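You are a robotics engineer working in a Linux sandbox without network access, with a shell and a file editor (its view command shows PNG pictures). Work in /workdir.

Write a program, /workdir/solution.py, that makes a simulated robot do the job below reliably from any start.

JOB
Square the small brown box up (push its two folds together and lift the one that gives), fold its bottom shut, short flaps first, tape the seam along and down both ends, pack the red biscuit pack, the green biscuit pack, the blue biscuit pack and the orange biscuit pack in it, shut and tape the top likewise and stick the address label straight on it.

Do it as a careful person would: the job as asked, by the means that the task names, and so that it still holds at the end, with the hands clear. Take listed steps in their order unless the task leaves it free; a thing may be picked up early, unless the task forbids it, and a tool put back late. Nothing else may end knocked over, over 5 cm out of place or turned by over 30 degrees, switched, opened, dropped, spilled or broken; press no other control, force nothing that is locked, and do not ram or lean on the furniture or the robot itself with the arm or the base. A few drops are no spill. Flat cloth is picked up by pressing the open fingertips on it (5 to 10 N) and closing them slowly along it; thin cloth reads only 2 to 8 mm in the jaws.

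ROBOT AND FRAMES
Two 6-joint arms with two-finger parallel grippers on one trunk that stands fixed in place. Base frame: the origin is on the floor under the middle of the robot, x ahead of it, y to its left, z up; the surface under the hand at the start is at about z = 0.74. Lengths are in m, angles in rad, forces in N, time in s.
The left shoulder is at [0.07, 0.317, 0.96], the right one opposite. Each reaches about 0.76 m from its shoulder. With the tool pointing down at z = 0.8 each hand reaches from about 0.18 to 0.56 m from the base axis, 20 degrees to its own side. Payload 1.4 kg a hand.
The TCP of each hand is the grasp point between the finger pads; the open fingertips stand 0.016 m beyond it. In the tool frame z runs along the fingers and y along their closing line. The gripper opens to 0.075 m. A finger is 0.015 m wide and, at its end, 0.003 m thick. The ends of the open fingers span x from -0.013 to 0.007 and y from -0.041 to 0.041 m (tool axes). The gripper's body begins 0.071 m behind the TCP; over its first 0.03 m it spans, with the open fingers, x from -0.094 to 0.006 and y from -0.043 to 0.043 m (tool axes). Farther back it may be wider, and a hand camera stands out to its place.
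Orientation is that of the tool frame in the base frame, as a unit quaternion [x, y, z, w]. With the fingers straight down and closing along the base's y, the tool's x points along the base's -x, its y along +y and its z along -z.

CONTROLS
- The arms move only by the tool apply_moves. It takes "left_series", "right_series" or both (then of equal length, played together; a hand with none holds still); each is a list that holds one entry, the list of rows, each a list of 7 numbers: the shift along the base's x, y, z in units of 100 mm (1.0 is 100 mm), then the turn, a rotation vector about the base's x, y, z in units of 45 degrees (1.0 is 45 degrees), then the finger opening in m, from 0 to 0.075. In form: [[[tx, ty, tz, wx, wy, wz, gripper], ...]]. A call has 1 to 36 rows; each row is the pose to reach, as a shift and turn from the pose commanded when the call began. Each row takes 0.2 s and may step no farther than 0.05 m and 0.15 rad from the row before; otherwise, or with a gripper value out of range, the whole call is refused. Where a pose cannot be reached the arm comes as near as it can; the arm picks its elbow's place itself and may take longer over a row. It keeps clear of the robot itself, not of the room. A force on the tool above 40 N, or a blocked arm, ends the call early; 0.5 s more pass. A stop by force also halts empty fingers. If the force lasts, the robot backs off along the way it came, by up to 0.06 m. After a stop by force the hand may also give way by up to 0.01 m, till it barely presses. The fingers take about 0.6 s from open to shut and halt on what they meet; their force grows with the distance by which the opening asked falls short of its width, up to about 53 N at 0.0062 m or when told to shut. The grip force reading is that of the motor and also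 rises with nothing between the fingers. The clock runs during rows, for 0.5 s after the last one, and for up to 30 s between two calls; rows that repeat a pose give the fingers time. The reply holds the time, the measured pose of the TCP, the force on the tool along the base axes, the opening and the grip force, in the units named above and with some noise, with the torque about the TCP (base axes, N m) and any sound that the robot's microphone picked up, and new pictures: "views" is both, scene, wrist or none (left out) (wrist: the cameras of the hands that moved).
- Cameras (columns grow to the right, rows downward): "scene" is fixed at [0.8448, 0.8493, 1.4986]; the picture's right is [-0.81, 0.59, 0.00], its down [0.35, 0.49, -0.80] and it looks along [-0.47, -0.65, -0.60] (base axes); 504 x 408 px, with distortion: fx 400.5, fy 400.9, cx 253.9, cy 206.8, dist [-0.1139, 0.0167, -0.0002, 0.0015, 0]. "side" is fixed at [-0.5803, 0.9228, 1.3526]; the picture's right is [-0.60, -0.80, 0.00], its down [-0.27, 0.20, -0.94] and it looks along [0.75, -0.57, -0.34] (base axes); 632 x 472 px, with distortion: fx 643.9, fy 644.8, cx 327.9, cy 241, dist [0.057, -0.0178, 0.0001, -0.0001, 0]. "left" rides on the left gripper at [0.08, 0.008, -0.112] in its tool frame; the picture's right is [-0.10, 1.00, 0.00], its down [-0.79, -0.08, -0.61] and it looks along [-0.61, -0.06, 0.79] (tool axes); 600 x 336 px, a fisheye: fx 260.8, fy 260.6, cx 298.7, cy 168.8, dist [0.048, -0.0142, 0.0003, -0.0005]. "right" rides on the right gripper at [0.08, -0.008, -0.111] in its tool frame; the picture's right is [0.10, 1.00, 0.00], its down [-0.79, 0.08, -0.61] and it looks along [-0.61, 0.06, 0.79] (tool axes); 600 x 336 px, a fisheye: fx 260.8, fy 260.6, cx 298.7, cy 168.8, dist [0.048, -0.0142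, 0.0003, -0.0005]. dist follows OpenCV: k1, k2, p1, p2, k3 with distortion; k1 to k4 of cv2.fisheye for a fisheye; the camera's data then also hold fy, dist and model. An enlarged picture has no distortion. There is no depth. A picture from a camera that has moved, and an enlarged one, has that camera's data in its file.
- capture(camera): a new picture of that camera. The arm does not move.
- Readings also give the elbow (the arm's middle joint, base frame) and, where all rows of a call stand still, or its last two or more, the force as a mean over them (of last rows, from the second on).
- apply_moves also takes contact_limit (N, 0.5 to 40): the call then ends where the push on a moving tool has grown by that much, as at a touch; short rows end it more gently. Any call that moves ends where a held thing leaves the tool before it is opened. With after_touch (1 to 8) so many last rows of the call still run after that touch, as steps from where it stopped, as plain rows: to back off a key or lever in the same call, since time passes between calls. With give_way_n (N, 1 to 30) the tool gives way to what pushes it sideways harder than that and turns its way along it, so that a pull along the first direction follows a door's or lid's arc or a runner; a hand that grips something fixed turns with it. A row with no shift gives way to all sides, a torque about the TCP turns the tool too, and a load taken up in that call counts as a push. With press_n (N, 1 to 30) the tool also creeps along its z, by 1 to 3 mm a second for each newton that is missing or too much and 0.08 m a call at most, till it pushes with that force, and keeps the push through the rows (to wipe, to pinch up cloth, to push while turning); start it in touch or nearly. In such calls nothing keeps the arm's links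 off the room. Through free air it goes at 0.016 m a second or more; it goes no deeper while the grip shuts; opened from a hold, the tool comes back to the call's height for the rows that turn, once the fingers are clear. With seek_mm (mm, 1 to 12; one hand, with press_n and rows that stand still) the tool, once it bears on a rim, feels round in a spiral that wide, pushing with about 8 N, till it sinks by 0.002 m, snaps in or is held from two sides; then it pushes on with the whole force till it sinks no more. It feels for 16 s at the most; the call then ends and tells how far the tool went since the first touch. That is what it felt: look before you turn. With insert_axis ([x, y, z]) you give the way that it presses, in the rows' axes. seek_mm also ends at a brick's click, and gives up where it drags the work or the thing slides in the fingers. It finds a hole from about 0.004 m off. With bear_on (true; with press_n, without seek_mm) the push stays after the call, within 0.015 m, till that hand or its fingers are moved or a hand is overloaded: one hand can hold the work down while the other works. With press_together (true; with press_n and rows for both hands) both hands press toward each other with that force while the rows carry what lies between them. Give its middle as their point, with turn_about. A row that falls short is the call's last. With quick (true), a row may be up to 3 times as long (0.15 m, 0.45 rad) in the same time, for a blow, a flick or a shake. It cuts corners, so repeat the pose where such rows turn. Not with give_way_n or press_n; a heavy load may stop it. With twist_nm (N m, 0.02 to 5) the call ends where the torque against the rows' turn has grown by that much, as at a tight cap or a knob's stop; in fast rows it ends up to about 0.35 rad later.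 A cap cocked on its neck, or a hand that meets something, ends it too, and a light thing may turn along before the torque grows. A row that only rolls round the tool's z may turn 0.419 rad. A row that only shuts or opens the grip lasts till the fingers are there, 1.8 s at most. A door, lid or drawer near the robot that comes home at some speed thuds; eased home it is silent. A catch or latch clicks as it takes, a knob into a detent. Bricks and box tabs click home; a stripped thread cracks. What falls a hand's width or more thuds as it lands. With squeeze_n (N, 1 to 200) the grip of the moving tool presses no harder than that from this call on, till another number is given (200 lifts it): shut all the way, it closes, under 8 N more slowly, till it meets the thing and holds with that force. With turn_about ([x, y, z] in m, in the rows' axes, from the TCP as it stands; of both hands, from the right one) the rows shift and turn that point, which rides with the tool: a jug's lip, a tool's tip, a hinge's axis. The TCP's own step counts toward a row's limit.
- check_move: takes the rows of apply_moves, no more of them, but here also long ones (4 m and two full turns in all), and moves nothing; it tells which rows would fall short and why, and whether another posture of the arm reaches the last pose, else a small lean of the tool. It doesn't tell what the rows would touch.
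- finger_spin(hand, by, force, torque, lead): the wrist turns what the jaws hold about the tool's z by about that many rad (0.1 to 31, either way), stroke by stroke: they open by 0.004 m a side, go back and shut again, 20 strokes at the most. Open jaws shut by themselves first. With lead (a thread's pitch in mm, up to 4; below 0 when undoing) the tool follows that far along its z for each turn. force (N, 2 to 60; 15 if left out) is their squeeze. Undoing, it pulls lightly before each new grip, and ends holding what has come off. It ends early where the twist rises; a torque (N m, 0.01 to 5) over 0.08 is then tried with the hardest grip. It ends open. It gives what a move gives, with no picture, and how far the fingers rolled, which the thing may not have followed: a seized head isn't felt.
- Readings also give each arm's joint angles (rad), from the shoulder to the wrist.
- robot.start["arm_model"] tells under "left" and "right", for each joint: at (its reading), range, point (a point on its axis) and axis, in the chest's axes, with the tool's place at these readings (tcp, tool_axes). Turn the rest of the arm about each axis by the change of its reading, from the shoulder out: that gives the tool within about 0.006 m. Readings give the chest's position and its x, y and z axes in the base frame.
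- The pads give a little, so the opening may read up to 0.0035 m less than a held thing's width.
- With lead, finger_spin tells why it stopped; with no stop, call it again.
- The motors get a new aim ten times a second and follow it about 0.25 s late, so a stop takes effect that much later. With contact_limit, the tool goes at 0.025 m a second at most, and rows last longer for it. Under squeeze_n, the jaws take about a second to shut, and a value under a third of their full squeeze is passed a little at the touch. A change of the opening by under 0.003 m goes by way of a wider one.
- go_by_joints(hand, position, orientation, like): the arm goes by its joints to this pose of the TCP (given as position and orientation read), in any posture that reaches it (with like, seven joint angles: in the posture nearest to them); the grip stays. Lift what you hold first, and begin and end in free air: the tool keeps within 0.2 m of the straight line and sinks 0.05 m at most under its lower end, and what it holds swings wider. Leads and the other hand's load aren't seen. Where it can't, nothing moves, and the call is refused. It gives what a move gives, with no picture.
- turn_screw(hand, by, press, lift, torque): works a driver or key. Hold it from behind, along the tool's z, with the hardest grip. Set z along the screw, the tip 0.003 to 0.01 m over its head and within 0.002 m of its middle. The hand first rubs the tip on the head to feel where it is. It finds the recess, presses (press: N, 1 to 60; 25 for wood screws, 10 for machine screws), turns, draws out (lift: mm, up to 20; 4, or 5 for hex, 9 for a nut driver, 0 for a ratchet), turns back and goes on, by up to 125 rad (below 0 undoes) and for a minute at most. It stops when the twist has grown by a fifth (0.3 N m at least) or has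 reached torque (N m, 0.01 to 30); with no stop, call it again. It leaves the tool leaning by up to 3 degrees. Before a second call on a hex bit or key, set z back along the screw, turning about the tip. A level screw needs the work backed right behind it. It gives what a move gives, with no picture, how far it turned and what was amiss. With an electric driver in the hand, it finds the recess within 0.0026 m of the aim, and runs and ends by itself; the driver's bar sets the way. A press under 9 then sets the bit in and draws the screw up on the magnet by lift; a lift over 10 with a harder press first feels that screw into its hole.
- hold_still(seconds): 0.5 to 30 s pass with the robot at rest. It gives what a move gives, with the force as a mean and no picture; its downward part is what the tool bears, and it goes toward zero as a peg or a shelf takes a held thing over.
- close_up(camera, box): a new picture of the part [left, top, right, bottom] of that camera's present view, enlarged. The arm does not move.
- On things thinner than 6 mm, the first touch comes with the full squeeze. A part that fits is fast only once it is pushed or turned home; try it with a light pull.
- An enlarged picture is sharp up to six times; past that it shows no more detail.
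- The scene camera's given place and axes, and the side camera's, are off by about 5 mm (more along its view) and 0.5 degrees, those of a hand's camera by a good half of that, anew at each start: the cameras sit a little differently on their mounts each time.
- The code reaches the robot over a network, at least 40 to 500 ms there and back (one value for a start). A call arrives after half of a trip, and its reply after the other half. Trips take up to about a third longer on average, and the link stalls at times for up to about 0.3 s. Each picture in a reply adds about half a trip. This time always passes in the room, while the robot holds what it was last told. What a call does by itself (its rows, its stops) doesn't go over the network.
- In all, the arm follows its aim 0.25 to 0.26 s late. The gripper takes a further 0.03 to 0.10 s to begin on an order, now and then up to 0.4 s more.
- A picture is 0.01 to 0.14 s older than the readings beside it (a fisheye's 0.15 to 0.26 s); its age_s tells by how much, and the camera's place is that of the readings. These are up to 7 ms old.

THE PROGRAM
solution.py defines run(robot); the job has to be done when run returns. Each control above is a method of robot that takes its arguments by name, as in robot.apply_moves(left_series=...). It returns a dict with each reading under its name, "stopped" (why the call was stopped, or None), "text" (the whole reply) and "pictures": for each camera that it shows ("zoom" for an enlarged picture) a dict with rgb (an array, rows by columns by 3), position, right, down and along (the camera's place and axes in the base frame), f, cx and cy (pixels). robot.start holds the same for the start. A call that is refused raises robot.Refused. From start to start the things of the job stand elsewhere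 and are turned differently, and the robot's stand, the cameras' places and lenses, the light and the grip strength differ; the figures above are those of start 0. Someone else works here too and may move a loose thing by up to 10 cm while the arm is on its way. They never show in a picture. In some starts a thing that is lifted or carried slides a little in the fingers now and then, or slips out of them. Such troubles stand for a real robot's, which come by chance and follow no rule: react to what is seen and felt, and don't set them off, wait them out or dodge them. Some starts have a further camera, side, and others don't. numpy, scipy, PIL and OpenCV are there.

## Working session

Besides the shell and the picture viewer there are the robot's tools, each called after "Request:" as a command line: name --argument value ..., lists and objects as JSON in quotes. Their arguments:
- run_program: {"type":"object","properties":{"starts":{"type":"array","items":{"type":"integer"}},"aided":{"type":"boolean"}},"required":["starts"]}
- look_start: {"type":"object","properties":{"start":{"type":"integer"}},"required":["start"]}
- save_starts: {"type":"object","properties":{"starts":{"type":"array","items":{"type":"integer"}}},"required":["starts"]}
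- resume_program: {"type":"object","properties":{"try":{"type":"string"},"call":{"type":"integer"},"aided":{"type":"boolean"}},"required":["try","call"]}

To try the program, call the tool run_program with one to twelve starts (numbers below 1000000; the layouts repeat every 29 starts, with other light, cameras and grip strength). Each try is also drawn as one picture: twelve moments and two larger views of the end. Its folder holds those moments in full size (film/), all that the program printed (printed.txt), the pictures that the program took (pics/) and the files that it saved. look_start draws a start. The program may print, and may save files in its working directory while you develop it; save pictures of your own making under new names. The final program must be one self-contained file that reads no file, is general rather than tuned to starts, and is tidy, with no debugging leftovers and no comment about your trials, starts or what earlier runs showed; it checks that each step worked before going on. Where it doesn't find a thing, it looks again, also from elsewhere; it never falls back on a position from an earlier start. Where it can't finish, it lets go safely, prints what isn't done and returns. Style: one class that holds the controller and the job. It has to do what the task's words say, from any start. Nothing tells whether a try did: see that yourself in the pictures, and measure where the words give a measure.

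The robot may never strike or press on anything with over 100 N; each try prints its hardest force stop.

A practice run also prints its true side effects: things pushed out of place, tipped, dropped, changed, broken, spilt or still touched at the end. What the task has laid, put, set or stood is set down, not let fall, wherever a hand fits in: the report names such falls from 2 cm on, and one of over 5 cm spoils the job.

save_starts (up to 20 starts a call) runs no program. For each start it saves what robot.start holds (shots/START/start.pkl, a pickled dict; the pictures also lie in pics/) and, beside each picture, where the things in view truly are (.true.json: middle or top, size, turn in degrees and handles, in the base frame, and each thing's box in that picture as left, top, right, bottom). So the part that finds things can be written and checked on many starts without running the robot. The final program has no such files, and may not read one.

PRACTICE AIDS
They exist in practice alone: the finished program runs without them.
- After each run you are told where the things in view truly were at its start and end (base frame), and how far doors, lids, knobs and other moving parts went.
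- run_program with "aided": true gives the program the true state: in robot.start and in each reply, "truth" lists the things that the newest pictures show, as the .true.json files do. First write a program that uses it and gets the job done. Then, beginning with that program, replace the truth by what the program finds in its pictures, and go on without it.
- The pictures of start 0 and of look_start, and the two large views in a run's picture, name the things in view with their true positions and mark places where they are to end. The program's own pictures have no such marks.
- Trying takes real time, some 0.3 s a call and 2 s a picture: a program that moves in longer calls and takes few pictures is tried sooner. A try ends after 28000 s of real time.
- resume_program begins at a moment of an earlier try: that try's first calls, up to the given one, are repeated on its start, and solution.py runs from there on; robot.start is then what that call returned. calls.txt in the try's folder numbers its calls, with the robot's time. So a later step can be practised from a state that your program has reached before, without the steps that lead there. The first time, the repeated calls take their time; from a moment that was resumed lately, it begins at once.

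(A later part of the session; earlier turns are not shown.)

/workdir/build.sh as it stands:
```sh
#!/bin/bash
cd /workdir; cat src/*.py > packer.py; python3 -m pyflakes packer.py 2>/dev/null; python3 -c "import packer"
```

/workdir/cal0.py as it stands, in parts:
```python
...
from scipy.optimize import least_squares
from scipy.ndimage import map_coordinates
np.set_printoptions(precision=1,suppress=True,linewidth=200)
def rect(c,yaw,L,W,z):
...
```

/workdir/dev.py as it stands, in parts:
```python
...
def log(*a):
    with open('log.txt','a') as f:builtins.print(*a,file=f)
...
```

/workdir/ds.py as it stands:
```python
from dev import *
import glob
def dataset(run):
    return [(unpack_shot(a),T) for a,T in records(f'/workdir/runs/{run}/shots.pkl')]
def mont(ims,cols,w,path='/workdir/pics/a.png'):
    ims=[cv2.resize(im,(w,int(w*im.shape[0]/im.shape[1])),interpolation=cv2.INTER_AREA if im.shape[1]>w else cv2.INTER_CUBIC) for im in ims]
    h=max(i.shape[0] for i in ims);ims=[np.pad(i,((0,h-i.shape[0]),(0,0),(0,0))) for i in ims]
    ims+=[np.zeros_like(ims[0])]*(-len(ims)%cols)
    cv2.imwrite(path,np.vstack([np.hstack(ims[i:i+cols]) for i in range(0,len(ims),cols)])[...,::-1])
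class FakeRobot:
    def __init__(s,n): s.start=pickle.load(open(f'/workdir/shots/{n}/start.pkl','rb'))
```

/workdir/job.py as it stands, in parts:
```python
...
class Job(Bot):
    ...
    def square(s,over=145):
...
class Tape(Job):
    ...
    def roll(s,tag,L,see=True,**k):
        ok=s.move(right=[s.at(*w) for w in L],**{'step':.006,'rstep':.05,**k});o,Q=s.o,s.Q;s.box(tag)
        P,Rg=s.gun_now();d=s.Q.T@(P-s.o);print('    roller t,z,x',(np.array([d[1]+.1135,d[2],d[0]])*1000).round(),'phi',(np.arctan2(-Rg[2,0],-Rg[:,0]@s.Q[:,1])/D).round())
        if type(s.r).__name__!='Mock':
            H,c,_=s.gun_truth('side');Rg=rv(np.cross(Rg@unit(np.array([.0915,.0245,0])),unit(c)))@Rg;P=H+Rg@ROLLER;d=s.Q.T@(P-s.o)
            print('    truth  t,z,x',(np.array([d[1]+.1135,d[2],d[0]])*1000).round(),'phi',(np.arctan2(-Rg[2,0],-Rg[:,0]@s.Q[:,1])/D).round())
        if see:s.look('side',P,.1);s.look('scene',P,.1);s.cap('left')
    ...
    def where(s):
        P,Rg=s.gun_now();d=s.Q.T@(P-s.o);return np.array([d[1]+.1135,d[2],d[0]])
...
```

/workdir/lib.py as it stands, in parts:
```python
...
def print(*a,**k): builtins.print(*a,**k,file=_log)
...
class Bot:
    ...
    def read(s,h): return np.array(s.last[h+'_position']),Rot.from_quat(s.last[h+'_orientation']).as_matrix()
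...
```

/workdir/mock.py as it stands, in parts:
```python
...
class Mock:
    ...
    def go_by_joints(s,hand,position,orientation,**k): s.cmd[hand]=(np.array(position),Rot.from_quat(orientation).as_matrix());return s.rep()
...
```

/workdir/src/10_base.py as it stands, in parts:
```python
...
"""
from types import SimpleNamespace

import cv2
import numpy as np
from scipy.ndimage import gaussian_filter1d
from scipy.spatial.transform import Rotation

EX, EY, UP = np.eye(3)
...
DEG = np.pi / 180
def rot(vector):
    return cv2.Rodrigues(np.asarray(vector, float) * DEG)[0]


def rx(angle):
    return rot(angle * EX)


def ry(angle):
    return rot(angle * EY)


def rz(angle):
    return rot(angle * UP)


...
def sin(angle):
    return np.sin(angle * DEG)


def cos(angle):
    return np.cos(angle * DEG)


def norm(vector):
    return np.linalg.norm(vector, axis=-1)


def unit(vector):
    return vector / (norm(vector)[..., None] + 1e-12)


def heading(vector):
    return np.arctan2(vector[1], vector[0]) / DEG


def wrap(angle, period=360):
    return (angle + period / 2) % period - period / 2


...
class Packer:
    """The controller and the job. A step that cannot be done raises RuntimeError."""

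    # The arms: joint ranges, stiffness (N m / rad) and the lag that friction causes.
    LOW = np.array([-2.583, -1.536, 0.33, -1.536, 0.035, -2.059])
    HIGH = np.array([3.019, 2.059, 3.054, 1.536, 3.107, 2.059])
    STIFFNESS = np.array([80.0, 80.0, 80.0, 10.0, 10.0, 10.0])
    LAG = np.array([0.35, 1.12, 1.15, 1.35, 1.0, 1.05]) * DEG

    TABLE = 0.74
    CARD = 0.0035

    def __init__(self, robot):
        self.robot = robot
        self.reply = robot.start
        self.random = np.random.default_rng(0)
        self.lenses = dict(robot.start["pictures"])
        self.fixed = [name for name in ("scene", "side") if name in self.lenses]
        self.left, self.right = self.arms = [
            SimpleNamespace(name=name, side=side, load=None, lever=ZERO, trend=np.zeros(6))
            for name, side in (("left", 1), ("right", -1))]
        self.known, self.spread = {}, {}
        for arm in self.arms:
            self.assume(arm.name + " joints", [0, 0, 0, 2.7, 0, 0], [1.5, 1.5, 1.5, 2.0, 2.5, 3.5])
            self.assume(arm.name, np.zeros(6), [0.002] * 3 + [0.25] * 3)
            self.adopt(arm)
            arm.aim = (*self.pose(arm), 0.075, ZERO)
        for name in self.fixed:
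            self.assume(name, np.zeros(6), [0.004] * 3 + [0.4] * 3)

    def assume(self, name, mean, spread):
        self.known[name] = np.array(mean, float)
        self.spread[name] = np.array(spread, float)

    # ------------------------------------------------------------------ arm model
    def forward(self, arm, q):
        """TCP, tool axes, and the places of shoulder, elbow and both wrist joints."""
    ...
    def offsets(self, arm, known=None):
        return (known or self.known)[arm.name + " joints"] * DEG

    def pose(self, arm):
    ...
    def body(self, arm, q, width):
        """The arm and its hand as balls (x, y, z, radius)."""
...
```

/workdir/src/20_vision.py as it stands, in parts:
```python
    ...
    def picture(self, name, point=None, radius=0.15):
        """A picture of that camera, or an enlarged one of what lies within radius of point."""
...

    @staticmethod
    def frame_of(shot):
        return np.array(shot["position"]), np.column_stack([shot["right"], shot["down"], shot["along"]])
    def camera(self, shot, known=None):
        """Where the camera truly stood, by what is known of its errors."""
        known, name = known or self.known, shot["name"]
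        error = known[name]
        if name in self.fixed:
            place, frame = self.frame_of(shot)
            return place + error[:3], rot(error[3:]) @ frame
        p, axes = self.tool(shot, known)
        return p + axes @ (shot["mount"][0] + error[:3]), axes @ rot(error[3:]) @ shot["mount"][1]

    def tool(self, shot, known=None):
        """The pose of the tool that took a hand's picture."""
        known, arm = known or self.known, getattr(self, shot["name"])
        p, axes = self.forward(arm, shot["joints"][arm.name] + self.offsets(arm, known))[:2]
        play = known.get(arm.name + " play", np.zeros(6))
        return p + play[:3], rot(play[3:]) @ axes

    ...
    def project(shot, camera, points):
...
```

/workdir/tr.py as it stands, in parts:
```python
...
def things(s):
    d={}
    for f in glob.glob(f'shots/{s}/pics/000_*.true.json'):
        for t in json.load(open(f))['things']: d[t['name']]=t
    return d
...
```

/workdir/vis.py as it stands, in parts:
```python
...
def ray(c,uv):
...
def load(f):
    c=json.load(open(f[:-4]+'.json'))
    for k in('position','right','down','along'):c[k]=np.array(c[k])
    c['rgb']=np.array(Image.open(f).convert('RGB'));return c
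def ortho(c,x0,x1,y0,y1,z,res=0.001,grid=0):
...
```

View /workdir/pics/a.png

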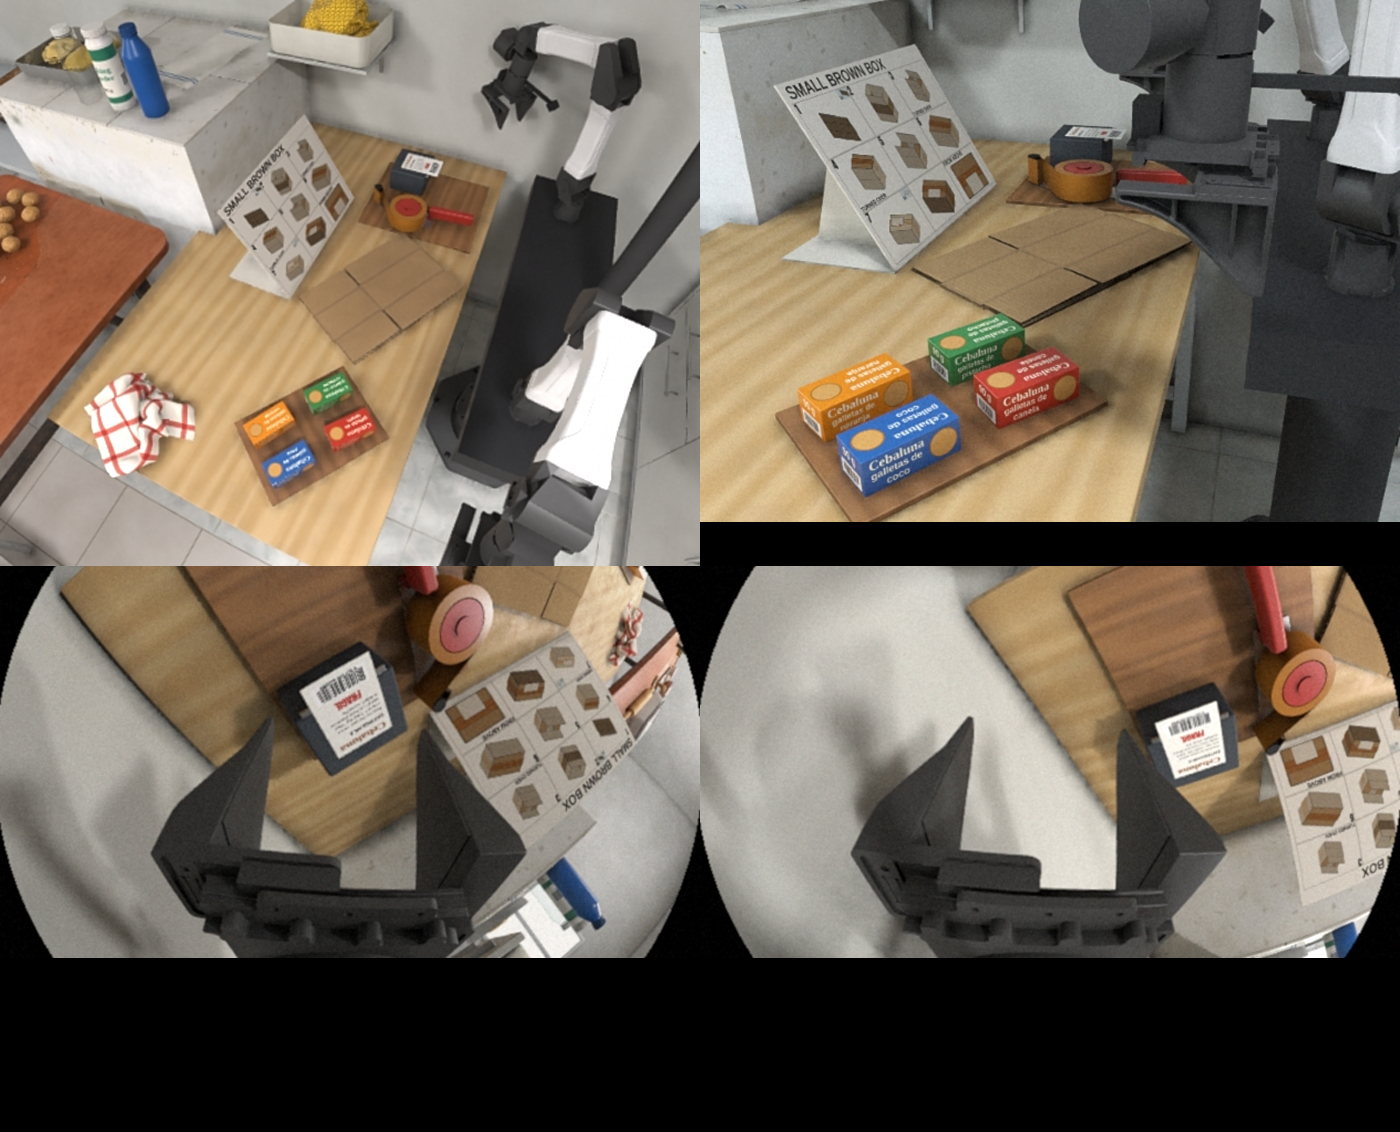

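```bash
cd /workdir && python3 - <<'EOF'
import vis,cv2,numpy as np
from ds import mont
ims=[]
for n in range(12):
    c=vis.load(f'shots/{n}/pics/000_scene.png')
    o=vis.ortho(c,0.1,1.0,-0.95,-0.1,0.74,0.0025,0.1);cv2.putText(o,str(n),(150,60),0,1,(0,255,255),2);ims.append(o)
mont(ims,4,380)
c=vis.load('shots/7/pics/000_side.png');s=vis.load('shots/7/pics/000_scene.png')
for y in (-.6,-.65,-.7):
  for cam,uv in((c,(212,27)),(c,(307,27)),(s,(276,52)),(s,(271,49)),(s,(283,26))):
    r=vis.ray(cam,np.array([uv],float))[0];print(y,(cam['position']+r*(y-cam['position'][1])/r[1]).round(3))
EOF
```

```text
-0.6 [ 0.943 -0.6    0.984]
-0.6 [ 0.682 -0.6    0.993]
-0.6 [ 0.714 -0.6    0.961]
-0.6 [ 0.739 -0.6    0.97 ]
-0.6 [ 0.689 -0.6    1.085]
-0.65 [ 0.967 -0.65   0.977]
-0.65 [ 0.698 -0.65   0.986]
-0.65 [ 0.732 -0.65   0.933]
-0.65 [ 0.757 -0.65   0.942]
-0.65 [ 0.706 -0.65   1.061]
-0.7 [ 0.99  -0.7    0.971]
-0.7 [ 0.713 -0.7    0.98 ]
-0.7 [ 0.749 -0.7    0.904]
-0.7 [ 0.776 -0.7    0.914]
-0.7 [ 0.722 -0.7    1.038]
```

View /workdir/pics/a.png

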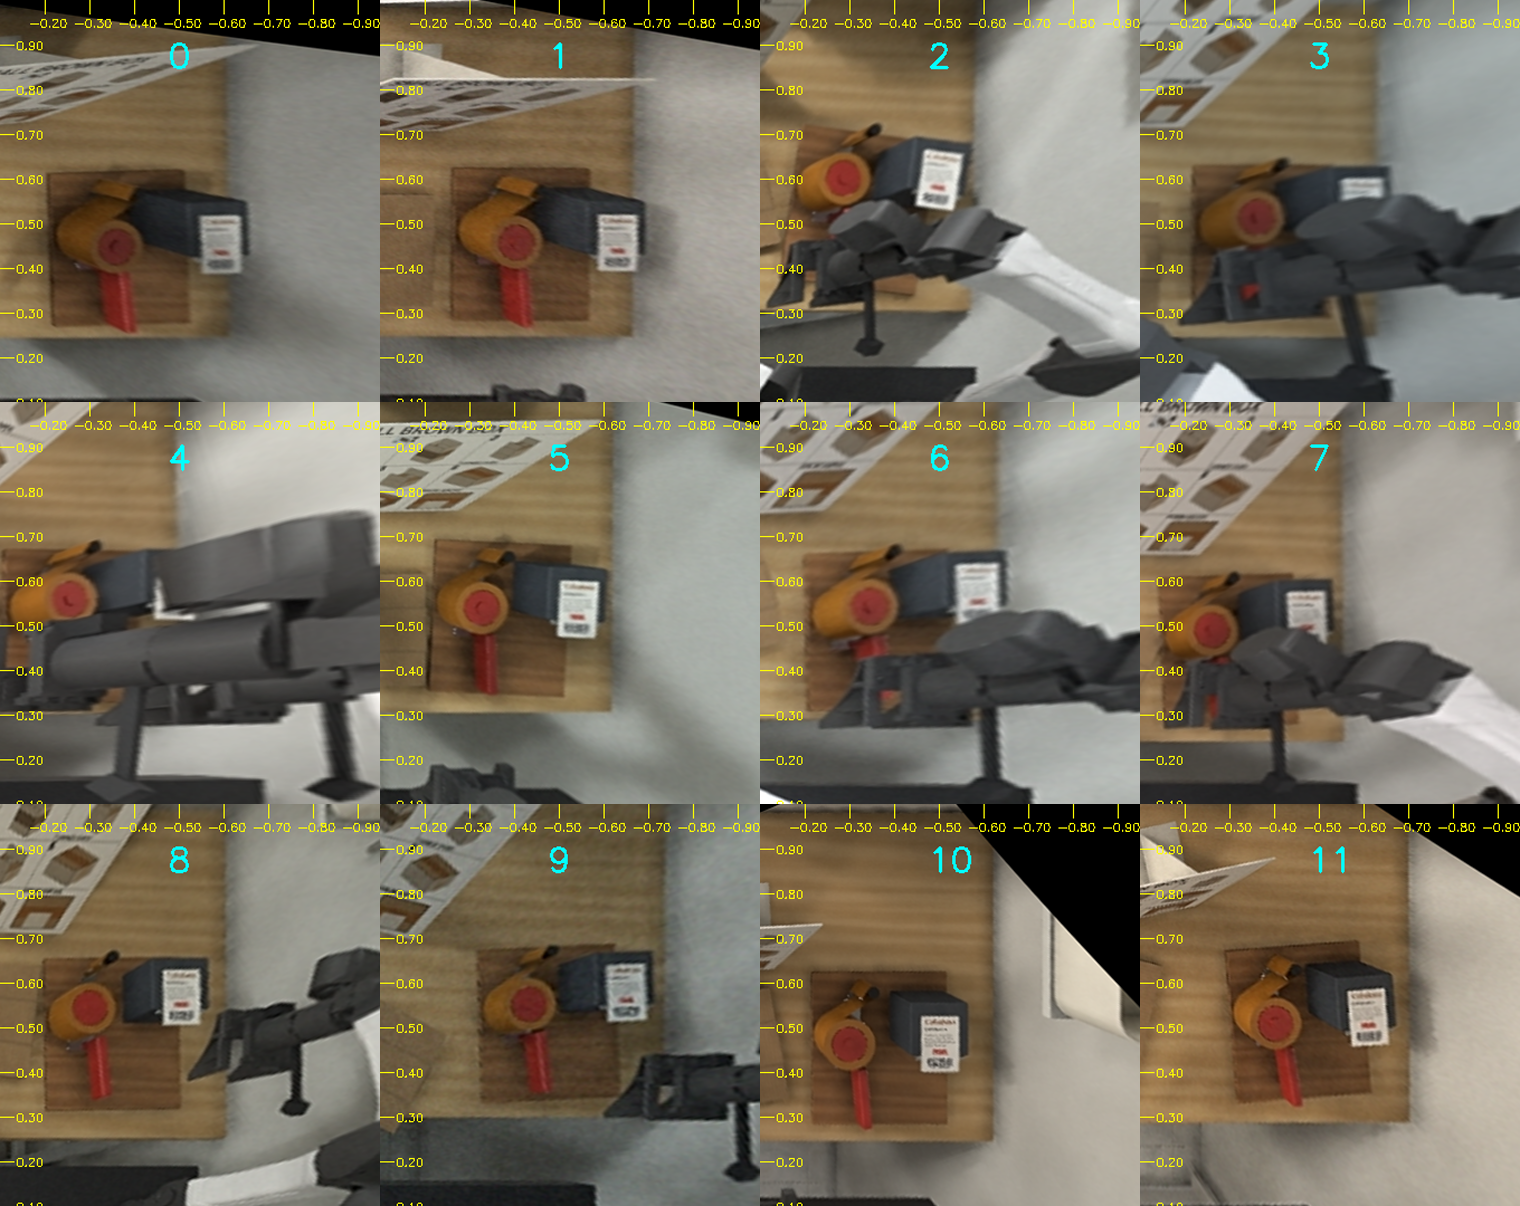

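```bash
cd /workdir
python3 - <<'EOF'
import re
p='/workdir/src/10_base.py';t=open(p).read()
t=t.replace('''from types import SimpleNamespace
''','''from functools import lru_cache
from types import SimpleNamespace
''').replace('from scipy.ndimage import gaussian_filter1d\n','from scipy.ndimage import map_coordinates\n')
t=t.replace('''        self.known, self.spread = {}, {}
        for arm in self.arms:
            self.assume(arm.name + " joints", [0, 0, 0, 2.7, 0, 0], [1.5, 1.5, 1.5, 2.0, 2.5, 3.5])
''','''        self.known, self.slots, self.doubt = {}, {}, np.zeros((0, 0))
        self.things = []
        for arm in self.arms:
            self.assume(arm.name + " joints", [0, 0, 0, 2.7, 0, 0], [1.5, 1.5, 1.5, 2.0, 2.5, 3.5])
            self.assume(arm.name + " play", np.zeros(6), self.PLAY)
''')
t=t.replace('''        self.known[name] = np.array(mean, float)
        self.spread[name] = np.array(spread, float)
''','''        """Set what is believed of a thing or an error, and forget what was seen of it."""
        if name not in self.slots:
            self.slots[name] = len(self.doubt) + np.arange(len(mean))
            self.doubt = np.pad(self.doubt, (0, len(mean)))
        slots = self.slots[name]
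        self.known[name] = np.array(mean, float)
        self.doubt[slots], self.doubt[:, slots] = 0, 0
        self.doubt[slots, slots] = np.square(spread)
''')
t=t.replace('''        return (known or self.known)[arm.name + " joints"] * DEG
''','''        known = known or self.known
        return (known[arm.name + " joints"] + known[arm.name + " play"]) * DEG
''')
t=t.replace('''
    TABLE = 0.74
''','''    PLAY = np.array([0.3, 0.3, 0.3, 0.5, 0.5, 0.5])

    TABLE = 0.74
''')
open(p,'w').write(t)
p='/workdir/src/20_vision.py';t=open(p).read()
a=t.index('        p, axes = self.tool(shot, known)');b=t.index('    @staticmethod\n    def project')
t=t[:a]+'''        arm = getattr(self, name)
        p, axes = self.forward(arm, shot["joints"][name] + self.offsets(arm, known))[:2]
        return p + axes @ (shot["mount"][0] + error[:3]), axes @ rot(error[3:]) @ shot["mount"][1]

'''+t[b:]
open(p,'w').write(t)
EOF
cat > src/25_shapes.py <<'EOF'
    # ------------------------------------------------------------------ shapes

    def placed(self, name, known=None):
        """The middle and the axes of a thing."""
        values = (known or self.known)[name]
        return values[:3], rz(values[3]) @ ry(values[4]) @ rx(values[5])

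    def solids(self, name, known):
        """A thing as blocks (middle, axes, three sizes) and drums (middle, axes, diameter and height)."""
        middle, axes = self.placed(name, known)
        if name == "box":
            parts = self.panels(*known[name][6:])
        else:
            parts = [(np.array(part[0]), np.eye(3), part[1]) for part in self.SHAPES[name]]
        return [(middle + axes @ place, axes @ turn, size) for place, turn, size in parts]

    def panels(self, rack, *flaps):
        """Walls and flaps (far, left, near, right; upper ones first). The seam runs along y."""
        panels = []
        across = rz(rack) @ EX
        for i, (place, along) in enumerate([(0.075 * across, EY), (0.11 * EY, -across),
                                            (-0.075 * across, -EY), (-0.11 * EY, across)]):
            axes = np.column_stack([np.cross(along, UP), along, UP])
            place = place + self.CARD / 2 * axes[:, 0]
            length, height = (0.15, 0.0445) if i % 2 else (0.22, 0.048)
            panels.append((place, axes, (self.CARD, length, 2 * height)))
            for end, angle in ((1, flaps[i]), (-1, flaps[i + 4])):
                turned = axes @ ry(-end * angle)
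                panels.append((place + end * (height * UP + self.FLAP / 2 * turned[:, 2]), turned,
                               (self.CARD, length - self.SLOT, self.FLAP)))
        return panels

    @staticmethod
    @lru_cache(None)
    def rims(size):
        """Points on the edges of a block or drum, and points a little farther along these edges."""
        if len(size) == 2:
            angles = np.linspace(0, 360, int(size[0] * 500), endpoint=False) + np.array([[0], [1]])
            ring = np.stack([cos(angles), sin(angles), 0 * angles], -1) * size[0] / 2
            return np.concatenate([ring + end * size[1] / 2 * UP for end in (-1, 1)], 1)
        points = []
        for axis, length in enumerate(size):
            count = int(length / 0.008)
            points += [np.roll([[(i + 0.5) / count - 0.5 + ahead, a, b] for ahead in (0, 0.01)], axis, 1) * size
                       for i in range(count) for a in (-0.5, 0.5) for b in (-0.5, 0.5)]
        return np.array(points).swapaxes(0, 1)

    def outline(self, solids):
        return np.concatenate([middle + self.rims(size) @ axes.T for middle, axes, size in solids], 1)

    def in_sight(self, name, eye):
        """Which of a thing's edge points no solid hides from the eye."""
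        solids = self.solids(name, self.known)
        points = self.outline(solids)[0]
        owner = np.concatenate([np.full(self.rims(solid[2]).shape[1], i) for i, solid in enumerate(solids)])
        others = [solid for other in self.things if other != name for solid in self.solids(other, self.known)]
        seen = np.ones(len(points), bool)
        for i, (middle, axes, size) in enumerate(solids + others):
            grow = np.where((owner == i) | (i >= len(solids)), -0.0002, 0.0005)[:, None]
            start, way = (points - middle) @ axes, unit(eye - points) @ axes + 1e-9
            half = np.array(size[:1] + size)[-3:] / 2 + grow
            enter, leave = (-np.sign(way) * half - start) / way, (np.sign(way) * half - start) / way
            if len(size) == 2:
                flat = (way[:, :2] ** 2).sum(1)
                nearest = -(start * way)[:, :2].sum(1) / flat
                chord = np.sqrt(np.maximum(half[:, 0] ** 2 - norm((start + nearest[:, None] * way)[:, :2]) ** 2, 0) / flat)
                enter[:, 0], leave[:, 0] = nearest - chord, nearest + chord
            seen &= np.maximum(enter.max(1), 0) >= leave.min(1)
        return seen

EOF
cat > src/30_fit.py <<'EOF'
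    # ------------------------------------------------------------------ fitting shapes to pictures

    def edges(self, shot, blur=0):
        """Edge strength in eight directions; blurred, it is taken relative to its surroundings."""
        work = shot.setdefault("work", {})
        if not work:
            image = cv2.GaussianBlur(np.log(shot["rgb"].astype(np.float32) + 20), (0, 0), 0.9)
            gx, gy = (cv2.Sobel(image, cv2.CV_32F, *order) / 8 for order in ((1, 0), (0, 1)))
            maps = np.array([norm(gx * float(cos(a)) + gy * float(sin(a))) for a in np.arange(8) * 22.5])
            level = 0.012 + 2 * np.median(maps[:, ::4, ::4])
            maps = np.maximum(maps - 0.6 * np.roll(maps, 4, 0), 0)
            work["clear"] = self.clear(shot)
            work[0] = maps / (maps + level) * work["clear"]
        if blur not in work:
            def smooth(image, sigma):
                return cv2.GaussianBlur(image, (0, 0), sigma)

            share = smooth(work["clear"], 2 * blur + 3) + 1e-3
            work[blur] = np.array([smooth(m - work["clear"] * smooth(m, 2 * blur + 3) / share, blur) for m in work[0]])
        return work[blur]

    def clear(self, shot):
        """1 where neither an arm nor the picture's rim is in the way."""
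        height, width = shot["rgb"].shape[:2]
        mask = np.pad(np.ones((height - 4, width - 4), np.float32), 2)
        if shot.get("model") == "fisheye":
            rows, columns = np.ogrid[:height, :width]
            mask *= np.hypot(columns - shot["cx"], rows - shot["cy"]) < 290
        eye, axes = camera = self.camera(shot)
        for arm in self.arms:
            own = arm.name == shot["name"]
            balls = self.body(arm, shot["joints"][arm.name] + self.offsets(arm), shot["widths"][arm.name])
            balls = balls[(balls[:, :3] - eye) @ axes[:, 2] > 0.055]
            radii = shot["f"] * (balls[:, 3] + (0.002 if own else 0.005)) / norm(balls[:, :3] - eye)
            for middle, radius in zip(self.project(shot, camera, balls[:, :3]), radii):
                cv2.circle(mask, tuple(np.clip(middle, -5000, 5000).astype(int).tolist()), int(radius + 2), 0, -1)
        return mask

    def pixels(self, shot, chosen, known):
        """Where the chosen edge points of each thing fall in the picture."""
        points = [self.outline(self.solids(name, known))[:, seen] for name, seen in chosen.items()]
        return self.project(shot, self.camera(shot, known), np.concatenate(points, 1))

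    def linear(self, shot, names, keys):
        """Visible edge points: pixel, normal, direction, and the pixel's change with each unknown."""
        eye = self.camera(shot)[0]
        chosen = {name: self.in_sight(name, eye) for name in names}
        here, ahead = self.pixels(shot, chosen, self.known)
        owner = np.repeat(names, [seen.sum() for seen in chosen.values()])
        slopes = []
        for key in keys:
            for step in np.eye(len(self.known[key])) * 1e-5:
                slope, known = np.zeros_like(here), {**self.known, key: self.known[key] + step}
                if key in chosen:
                    slope[owner == key] = self.pixels(shot, {key: chosen[key]}, known)[0] - here[owner == key]
                elif key.startswith(shot["name"]):
                    slope = self.pixels(shot, chosen, known)[0] - here
                slopes.append(slope / 1e-5)
        normal = unit(ahead - here)[:, ::-1] * [1, -1]
        keep = (np.abs(here - [shot["cx"], shot["cy"]]) < 1e4).all(1) & (here > -30).all(1) & (
            here < np.array(shot["rgb"].shape[1::-1]) + 30).all(1)
        return SimpleNamespace(shot=shot, pixel=here[keep], normal=normal[keep], owner=owner[keep],
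                               direction=np.round(heading(normal[keep].T) / 22.5).astype(int) % 8,
                               slope=np.stack(slopes, -1)[keep])

    def score(self, shot, blur, direction, pixel):
        maps = self.edges(shot, blur)
        x, y = (np.clip(pixel[..., i] + 0.5, 0, maps.shape[2 - i] - 1).astype(int) for i in (0, 1))
        return maps[direction, y, x].sum(-1)

    def search(self, views, root):
        """Draw guesses from the doubt, and narrow down on those whose edges match best."""
        slopes = np.concatenate([np.einsum("ni,nik->nk", view.normal, view.slope) for view in views]) @ root
        sizes, modes = np.linalg.svd(slopes / np.sqrt(len(slopes)), full_matrices=False)[1:]
        modes = modes[:max(1, (sizes > 0.4).sum())]
        moves = [(view.slope[::2] @ root @ modes.T).reshape(-1, len(modes)).T.astype(np.float32) for view in views]
        results = []
        for _ in range(3):
            mean, doubt = np.zeros(len(modes)), np.eye(len(modes))
            for blur in [b for b in (6, 6, 4, 4, 4, 2.5, 2.5, 2.5) if b < norm(sizes)] + [1.5] * 3 + [0.8] * 3:
                guesses = self.random.multivariate_normal(mean, doubt, 500).astype(np.float32)
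                scores = sum(self.score(view.shot, blur, view.direction[::2],
                                        view.pixel[::2] + (guesses @ move).reshape(500, -1, 2))
                             for view, move in zip(views, moves)) - 0.3 / blur * (guesses ** 2).sum(1)
                best = guesses[np.argsort(-scores)[:30]]
                mean, doubt = best.mean(0), 1.1 * np.cov(best.T).reshape(doubt.shape) + 0.15 * doubt
            results.append((scores.max(), mean @ modes))
        return max(results, key=lambda result: result[0])[1]

    def misses(self, view, shift, reach):
        """How far along its normal each point is from the nearest edge, and how strong that is."""
        steps = np.arange(-reach, reach + 0.1, 0.25)
        at = (view.pixel + shift)[:, None] + steps[:, None] * view.normal[:, None]
        profile = map_coordinates(self.edges(view.shot), [view.direction[:, None] + 0 * steps, at[..., 1], at[..., 0]],
                                  order=1)
        profile = cv2.GaussianBlur(profile, (9, 1), 2, borderType=cv2.BORDER_REPLICATE)
        inner = profile[:, 1:-1]
        peaks = np.where((inner >= profile[:, :-2]) & (inner > profile[:, 2:]), inner, 0)
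        best = np.argmax(peaks * np.exp(-0.5 * (steps[1:-1] / (0.6 * reach)) ** 2), 1)
        return steps[1:-1][best], peaks[np.arange(len(best)), best]

    def fit(self, shots, names):
        """Update what is known by the things' edges in the pictures. Gives each thing's share of edges found."""
        keys = list(names) + [key for key in self.known if key.startswith(tuple(shot["name"] for shot in shots))]
        slots = np.concatenate([self.slots[key] for key in keys])
        root = np.linalg.cholesky(self.doubt[np.ix_(slots, slots)] + 1e-12 * np.eye(len(slots)))
        spread = np.linalg.solve(root, self.doubt[slots]).T
        before, z = self.known, np.zeros(len(slots))
        for reaches in ((), (4, 4, 3), (3, 2.5, 2.5)):
            views = [self.linear(shot, names, keys) for shot in shots]
            if sum(len(view.pixel) for view in views) < 10:
                self.known = before
                return dict.fromkeys(names, 0.0)
            step = np.zeros(len(z)) if reaches else self.search(views, root)
            slopes = np.concatenate([np.einsum("ni,nik->nk", view.normal, view.slope) for view in views]) @ root
            for reach in reaches:
                miss, strength = np.concatenate([self.misses(view, view.slope @ root @ step, reach) for view in views], 1)
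                weight = np.clip(2 * strength - 0.3, 0, 1) / (1 + (2.5 * miss / reach) ** 2) / self.NOISE ** 2
                sure = np.eye(len(z)) + slopes.T @ (weight[:, None] * slopes)
                step += np.linalg.solve(sure, slopes.T @ (weight * miss) - z - step)
            z += step
            self.known = {key: value + spread[self.slots[key]] @ z for key, value in before.items()}
        self.doubt = self.doubt - spread @ (np.eye(len(z)) - np.linalg.inv(sure)) @ spread.T
        owner = np.concatenate([view.owner for view in views])
        clear = np.concatenate([map_coordinates(view.shot["work"]["clear"], view.pixel.T[::-1], order=0) for view in views])
        found = (strength > 0.25) & (np.abs(miss) < 1.6)
        return {name: found[owner == name].sum() / (clear[owner == name].sum() + 5) for name in names}

EOF
python3 - <<'EOF'
p='/workdir/src/10_base.py';t=open(p).read()
t=t.replace('''    CARD = 0.0035
''','''    CARD, FLAP, SLOT = 0.0035, 0.075, 0.004
    NOISE = 3.0
    PACKS = ("red", "green", "blue", "orange")
    SHAPES = {
        **dict.fromkeys(PACKS, [((0, 0, 0), (0.05, 0.098, 0.038))]),
        "pack board": [((0, 0, 0), (0.2, 0.28, 0.008))],
        "tape board": [((0, 0, 0), (0.34, 0.3, 0.008))],
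        "label": [((0, 0, 0), (0.114, 0.076, 0.0001))],
    }
''')
open(p,'w').write(t)
EOF
./build.sh
cat >> ds.py <<'EOF'
def truth_known(T):
    """my parameters from the truth of a flat start"""
    K={}
    f=np.array(T['small brown box']['centre']);b=np.array(T['small brown box back wall']['centre']);v=b-f
    K['box']=[*(f+b)[:2]/2,.7462,T['small brown box']['yaw']+90+(180 if abs(wrap(heading(v)-T['small brown box']['yaw']))>90 else 0),-90,0,-88]+[0]*8
    for c in Packer.PACKS:t=T[c+' biscuit pack'];K[c]=[*t['centre'],wrap(t['yaw']-90,180),0,0]
    t=T['pack board'];K['pack board']=[*t['centre'],wrap(t['yaw'],180),0,0]
    t=T['tape board'];K['tape board']=[*t['centre'],wrap(t['yaw']+90,180),0,0]
    t=T['address label'];K['label']=[*t['centre'],wrap(t['yaw']+90,180),0,0]
    return {k:np.array(v,float) for k,v in K.items()}
def overlay(s,shot,names,k=1,shade=True):
    im=shot['rgb'].copy();s.edges(shot)
    if shade:im[shot['work']['clear']==0]=(im[shot['work']['clear']==0]*.6+[0,0,80]).astype(np.uint8)
    im=cv2.resize(im,None,fx=k,fy=k,interpolation=cv2.INTER_CUBIC);eye=s.camera(shot)[0]
    u=s.pixels(shot,{n:s.in_sight(n,eye) for n in names},s.known)[0]
    for p in u:
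        if abs(p).max()<3000:cv2.circle(im,tuple(np.round(((p+.5)*k-.5)*16).astype(int).tolist()),12,(0,255,255),-1,cv2.LINE_AA,4)
    return im
EOF
cat > t_cal.py <<'EOF'
from ds import *
n=int(sys.argv[1]);d=dataset(f'056_start{n}');T={}
for sh,t in d:T.update(t)
s=Packer(FakeRobot(n));K=truth_known(T)
for k,v in K.items():
    s.assume(k,v,[.001,.001,.0003,.5,.1,.1]+([.2]+[.5]*8 if k=='box' else []));s.things.append(k)
ims=[]
for sh,t in d[1:]:
    if sh['name'] in('left','right'):s.assume(sh['name']+' play',np.zeros(6),s.PLAY)
    t0=time.time();q=s.fit([sh],s.things);nm=sh['name']
    print(nm,round(time.time()-t0,1),np.array(list(q.values())).round(1),s.known[nm]*[1e3,1e3,1e3,1,1,1] if nm in s.fixed else (s.known[nm+' joints'].round(1),s.known[nm+' play'].round(1)))
    ims.append(overlay(s,sh,s.things));sh.pop('work')
mont([ims[i] for i in (0,1,2,3,7,8,27,28)],2,760)
EOF
python3 t_cal.py 3
```

```text
scene 0.4 [0.9 0.8 0.6 0.  0.  0.8 0.9 0. ] [ 2.013 -4.193 -2.21   0.16   0.071  0.03 ]
scene 0.2 [1.  0.9 0.8 0.9 0.8 1.  0.  0. ] [ 1.459 -4.265  0.227  0.237  0.086  0.062]
scene 0.2 [0.7 0.  0.  0.  0.  0.  0.8 0.9] [ 2.531 -4.535  0.176  0.251  0.142  0.026]
side 0.5 [0.9 0.8 0.8 0.9 0.9 1.  0.7 0.5] [ 0.419  0.062  0.381 -0.072  0.184 -0.066]
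side 0.2 [0.9 0.8 0.9 0.8 0.9 1.  0.6 0. ] [ 0.417  0.092  0.463 -0.071  0.185 -0.067]
side 0.2 [0.8 0.2 0.  0.  0.  0.  0.7 0.8] [ 0.327 -0.235  0.105 -0.08   0.182 -0.056]
left 0.4 [0.  0.7 0.8 0.9 0.8 0.9 0.  0. ] (array([ 0.4,  0.5,  0.6,  2. ,  1.2, -0.6]), array([ 0.,  0.,  0., -0.,  0., -0.]))
left 0.3 [0.7 0.9 0.9 0.9 0.9 0.9 0.  0. ] (array([ 0.6,  0.5,  0.2,  1.5,  1.6, -0.8]), array([ 0.1, -0.1, -0.2, -0.5,  0.2, -0.1]))
left 0.3 [0.8 0.6 0.9 0.7 0.8 0.9 0.7 0. ] (array([ 0.5,  0.4,  0.1,  1.3,  1.6, -0.7]), array([-0.2, -0.1, -0.2, -0.4,  0.2,  0.2]))
left 0.3 [0.7 0.9 0.9 0.  0.  0.7 0.8 0.9] (array([ 0.5,  0.7, -0.3,  1.6,  2. , -0.8]), array([-0.1, -0.1, -0.2, -0.3,  0.9, -0.3]))
left 0.3 [0.9 0.8 0.  0.9 0.9 0.9 0.8 0. ] (array([ 0.6,  0.6, -0.4,  1.7,  2.2, -0.8]), array([-0.2, -0.1, -0.2, -0.2,  0.6, -0.2]))
left 0.3 [0.9 0.9 0.8 0.  0.3 0.9 0.6 0.9] (array([ 0.5,  0.7, -0.5,  1.8,  2.4, -0.9]), array([ 0. ,  0.3,  0.2,  0. ,  0.7, -0.3]))
left 0.3 [0.9 0.  0.8 0.9 0.  0.9 0.  0. ] (array([ 0.5,  0.8, -0.5,  1.8,  2.4, -1. ]), array([ 0.1,  0. , -0. , -0. ,  0.1, -0.2]))
left 0.3 [0.9 0.9 0.9 0.8 0.7 0.9 0.6 0. ] (array([ 0.5,  0.8, -0.5,  1.9,  2.5, -1. ]), array([-0.2,  0.1,  0.1,  0. ,  0.5,  0.2]))
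left 0.3 [0.8 0.  0.  0.  0.  0.6 0.8 0.4] (array([ 0.4,  0.7, -0.4,  1.9,  2.6, -1. ]), array([-0.4,  0.1,  0.2,  0.2,  1. , -0.1]))
left 0.3 [0.9 0.  0.  0.  0.  0.  0.8 0.5] (array([ 0.4,  0.7, -0.4,  1.9,  2.7, -1.1]), array([-0.2,  0.2,  0.1, -0.1,  0.8, -0.3]))
left 0.3 [0.8 0.9 0.8 0.9 0.8 0.9 0.8 0. ] (array([ 0.5,  0.9, -0.7,  2. ,  2.7, -1. ]), array([ 0. , -0.2, -0.4, -0.6,  0.4,  0.1]))
left 0.3 [0.8 0.  0.  0.  0.  0.  0.8 0. ] (array([ 0.5,  0.9, -1. ,  2.1,  2.8, -1. ]), array([-0.4, -0. , -0.1, -0.2,  0.7, -0.1]))
left 0.3 [0.7 0.  0.  0.  0.  0.  0.7 0.9] (array([ 0.5,  0.9, -1. ,  1.9,  2.8, -1. ]), array([-0.1,  0.1, -0.1, -0.6,  0.5,  0. ]))
left 0.3 [0.9 0.  0.  0.  0.  0.  0.5 0. ] (array([ 0.5,  0.9, -1. ,  1.9,  2.8, -1. ]), array([-0.3,  0.1, -0.1, -0.4,  0.6, -0.2]))
left 0.3 [0.9 0.  0.  0.  0.  0.  0.8 0.9] (array([ 0.5,  0.9, -0.9,  1.9,  2.9, -1. ]), array([ 0.1,  0. , -0. ,  0. ,  0.6, -0.1]))
left 0.3 [0.9 0.8 0.7 0.  0.5 0.9 0.6 0.7] (array([ 0.5,  0.9, -0.9,  1.9,  2.9, -1.1]), array([-0.1, -0.1,  0. ,  0.1,  0.3, -0.4]))
left 0.3 [0.9 0.8 0.5 0.  0.  0.8 0.9 0.7] (array([ 0.5,  0.9, -1. ,  2. ,  2.8, -1. ]), array([-0. ,  0.2,  0.1, -0.4, -0.1,  0.3]))
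left 0.3 [0.9 0.9 0.7 0.6 0.7 0.8 0.6 0.9] (array([ 0.6,  0.8, -0.9,  1.9,  2.9, -1. ]), array([-0.1,  0.2,  0.2, -0.2, -0.1, -0.1]))
left 0.3 [0.9 0.6 0.  0.4 0.5 0.8 0.6 0. ] (array([ 0.5,  0.8, -1. ,  2.1,  2.8, -1. ]), array([-0. ,  0.2,  0.1,  0.2, -0.2, -0.2]))
left 0.3 [0.5 0.8 0.9 0.9 0.7 0.9 0.  0. ] (array([ 0.6,  0.8, -1.1,  2. ,  2.7, -1. ]), array([ 0.3,  0.2,  0.2, -0.1, -1.3,  0.5]))
left 0.3 [0.8 0.9 0.9 0.9 0.9 0.9 0.7 0. ] (array([ 0.6,  0.8, -1.1,  2. ,  2.7, -0.9]), array([ 0.1, -0.1, -0.2, -0.3,  0. ,  0.2]))
right 0.4 [0.7 0.  0.  0.  0.  0.  0.7 1. ] (array([-0.1, -0.3, -1.1,  3.2, -3.2, -2.3]), array([-0. , -0. , -0. ,  0. , -0.1, -0. ]))
right 0.3 [0.  0.  0.  0.  0.  0.  0.6 0.9] (array([-0.7,  0.3, -1.2,  2.8, -3.7, -3.1]), array([-0.1,  0.1, -0. , -0.2, -0.1, -0. ]))
right 0.3 [0.  0.  0.  0.  0.  0.  0.7 0.9] (array([-0.6,  0.5, -1.6,  2.9, -3.7, -3.2]), array([ 0.1,  0. , -0.1, -0.1,  0. , -0.2]))
right 0.3 [0.9 0.4 0.9 0.  0.  0.9 0.8 0.9] (array([-1. ,  0.3, -1.4,  3.1, -3.6, -3.6]), array([-0.3, -0.2, -0. ,  0.4,  0.9, -0.4]))
right 0.3 [0.8 0.  0.7 0.  0.  0.7 0.8 1. ] (array([-1.1,  0.2, -0.9,  3.1, -3.6, -3.7]), array([-0.2,  0.1,  0.2,  0.7,  0.3, -0.2]))
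right 0.3 [0.9 0.  0.  0.  0.  0.  0.8 0. ] (array([-1.1,  0.3, -1. ,  3.3, -3.5, -3.8]), array([ 0. , -0. , -0. ,  0.2,  0.4, -0.5]))
right 0.3 [0.9 0.  0.9 0.  0.  0.9 0.7 0. ] (array([-1.1,  0.3, -1. ,  3.3, -3.4, -3.8]), array([-0.1, -0.1, -0. ,  0.1,  0.6, -0.1]))
right 0.3 [0.  0.  0.  0.  0.  0.  0.8 0.9] (array([-1.1,  0.3, -1. ,  3.2, -3.5, -3.9]), array([ 0.2,  0. , -0.1, -0.4, -0.7, -0.3]))
right 0.3 [0.9 0.  0.  0.  0.  0.  0.4 0. ] (array([-1.2,  0.3, -0.9,  3.1, -3.5, -4. ]), array([-0.1, -0.1, -0.1, -0.1,  0.3, -0.1]))
right 0.3 [0.9 0.7 0.9 0.  0.  0.8 0.5 0. ] (array([-1.4,  0.3, -0.4,  2.6, -3.5, -4. ]), array([-0.3, -0. ,  0.3,  0.1,  0.3,  0.2]))
right 0.3 [0.9 0.9 0.9 0.8 0.8 0.9 0.  0. ] (array([-1.5,  0.5, -0.5,  2.4, -3.4, -4.1]), array([-0.5,  0.2,  0.1, -0.1,  0.8,  0. ]))
right 0.3 [0.8 0.  0.  0.  0.  0.2 0.  0. ] (array([-1.6,  0.5, -0.5,  2.4, -3.3, -4.1]), array([-0.4,  0.1,  0.1,  0.1,  0.8,  0.3]))
right 0.3 [0.7 0.  0.7 0.4 0.  0.9 0.  0. ] (array([-1.7,  0.6, -0.6,  2.4, -3.2, -4.2]), array([-0.3,  0.2,  0.1,  0.1,  0.6,  0.1]))
right 0.3 [0.7 0.7 0.8 0.8 0.9 0.9 0.7 0. ] (array([-1.7,  0.4, -0.5,  2.5, -3.2, -4.1]), array([-0.2, -0.3, -0. ,  0.2,  0.2,  0.3]))
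right 0.3 [0.8 0.8 0.9 0.8 0.8 0.9 0.9 0. ] (array([-1.7,  0.5, -0.6,  2.4, -3.1, -4.1]), array([-0.2, -0. , -0.2, -0.3,  0.4,  0.1]))
right 0.3 [1.  0.9 0.9 0.  0.8 0.9 0.  0. ] (array([-1.7,  0.5, -0.6,  2.5, -3.1, -4.2]), array([-0. , -0.1,  0. ,  0.2, -0.1, -0.5]))
right 0.3 [0.6 0.  0.  0.  0.  0.  0.8 0.9] (array([-1.7,  0.6, -0.7,  2.5, -3.2, -4.2]), array([ 0.2, -0. , -0.2, -0.3, -0.8,  0.2]))
right 0.3 [0.6 0.  0.  0.  0.  0.  0.8 0.9] (array([-1.7,  0.6, -0.7,  2.6, -3.3, -4.1]), array([ 0.2,  0.1, -0. , -0.3, -0.4,  0.2]))
right 0.3 [0.8 0.  0.5 0.  0.  0.7 0.  0. ] (array([-1.7,  0.5, -0.7,  2.6, -3.3, -4.2]), array([-0.2,  0.1,  0.1,  0.2,  0.2,  0. ]))
right 0.3 [0.8 0.  0.3 0.  0.  0.5 0.  0. ] (array([-1.8,  0.5, -0.8,  2.7, -3.2, -4.2]), array([-0.5,  0.1,  0.1,  0.1,  0.7,  0.1]))
right 0.3 [0.9 0.  0.4 0.  0.  0.8 0.  0. ] (array([-1.8,  0.6, -0.8,  2.6, -3.2, -4.1]), array([-0.2,  0.1,  0. , -0.2,  0. ,  0.4]))
```

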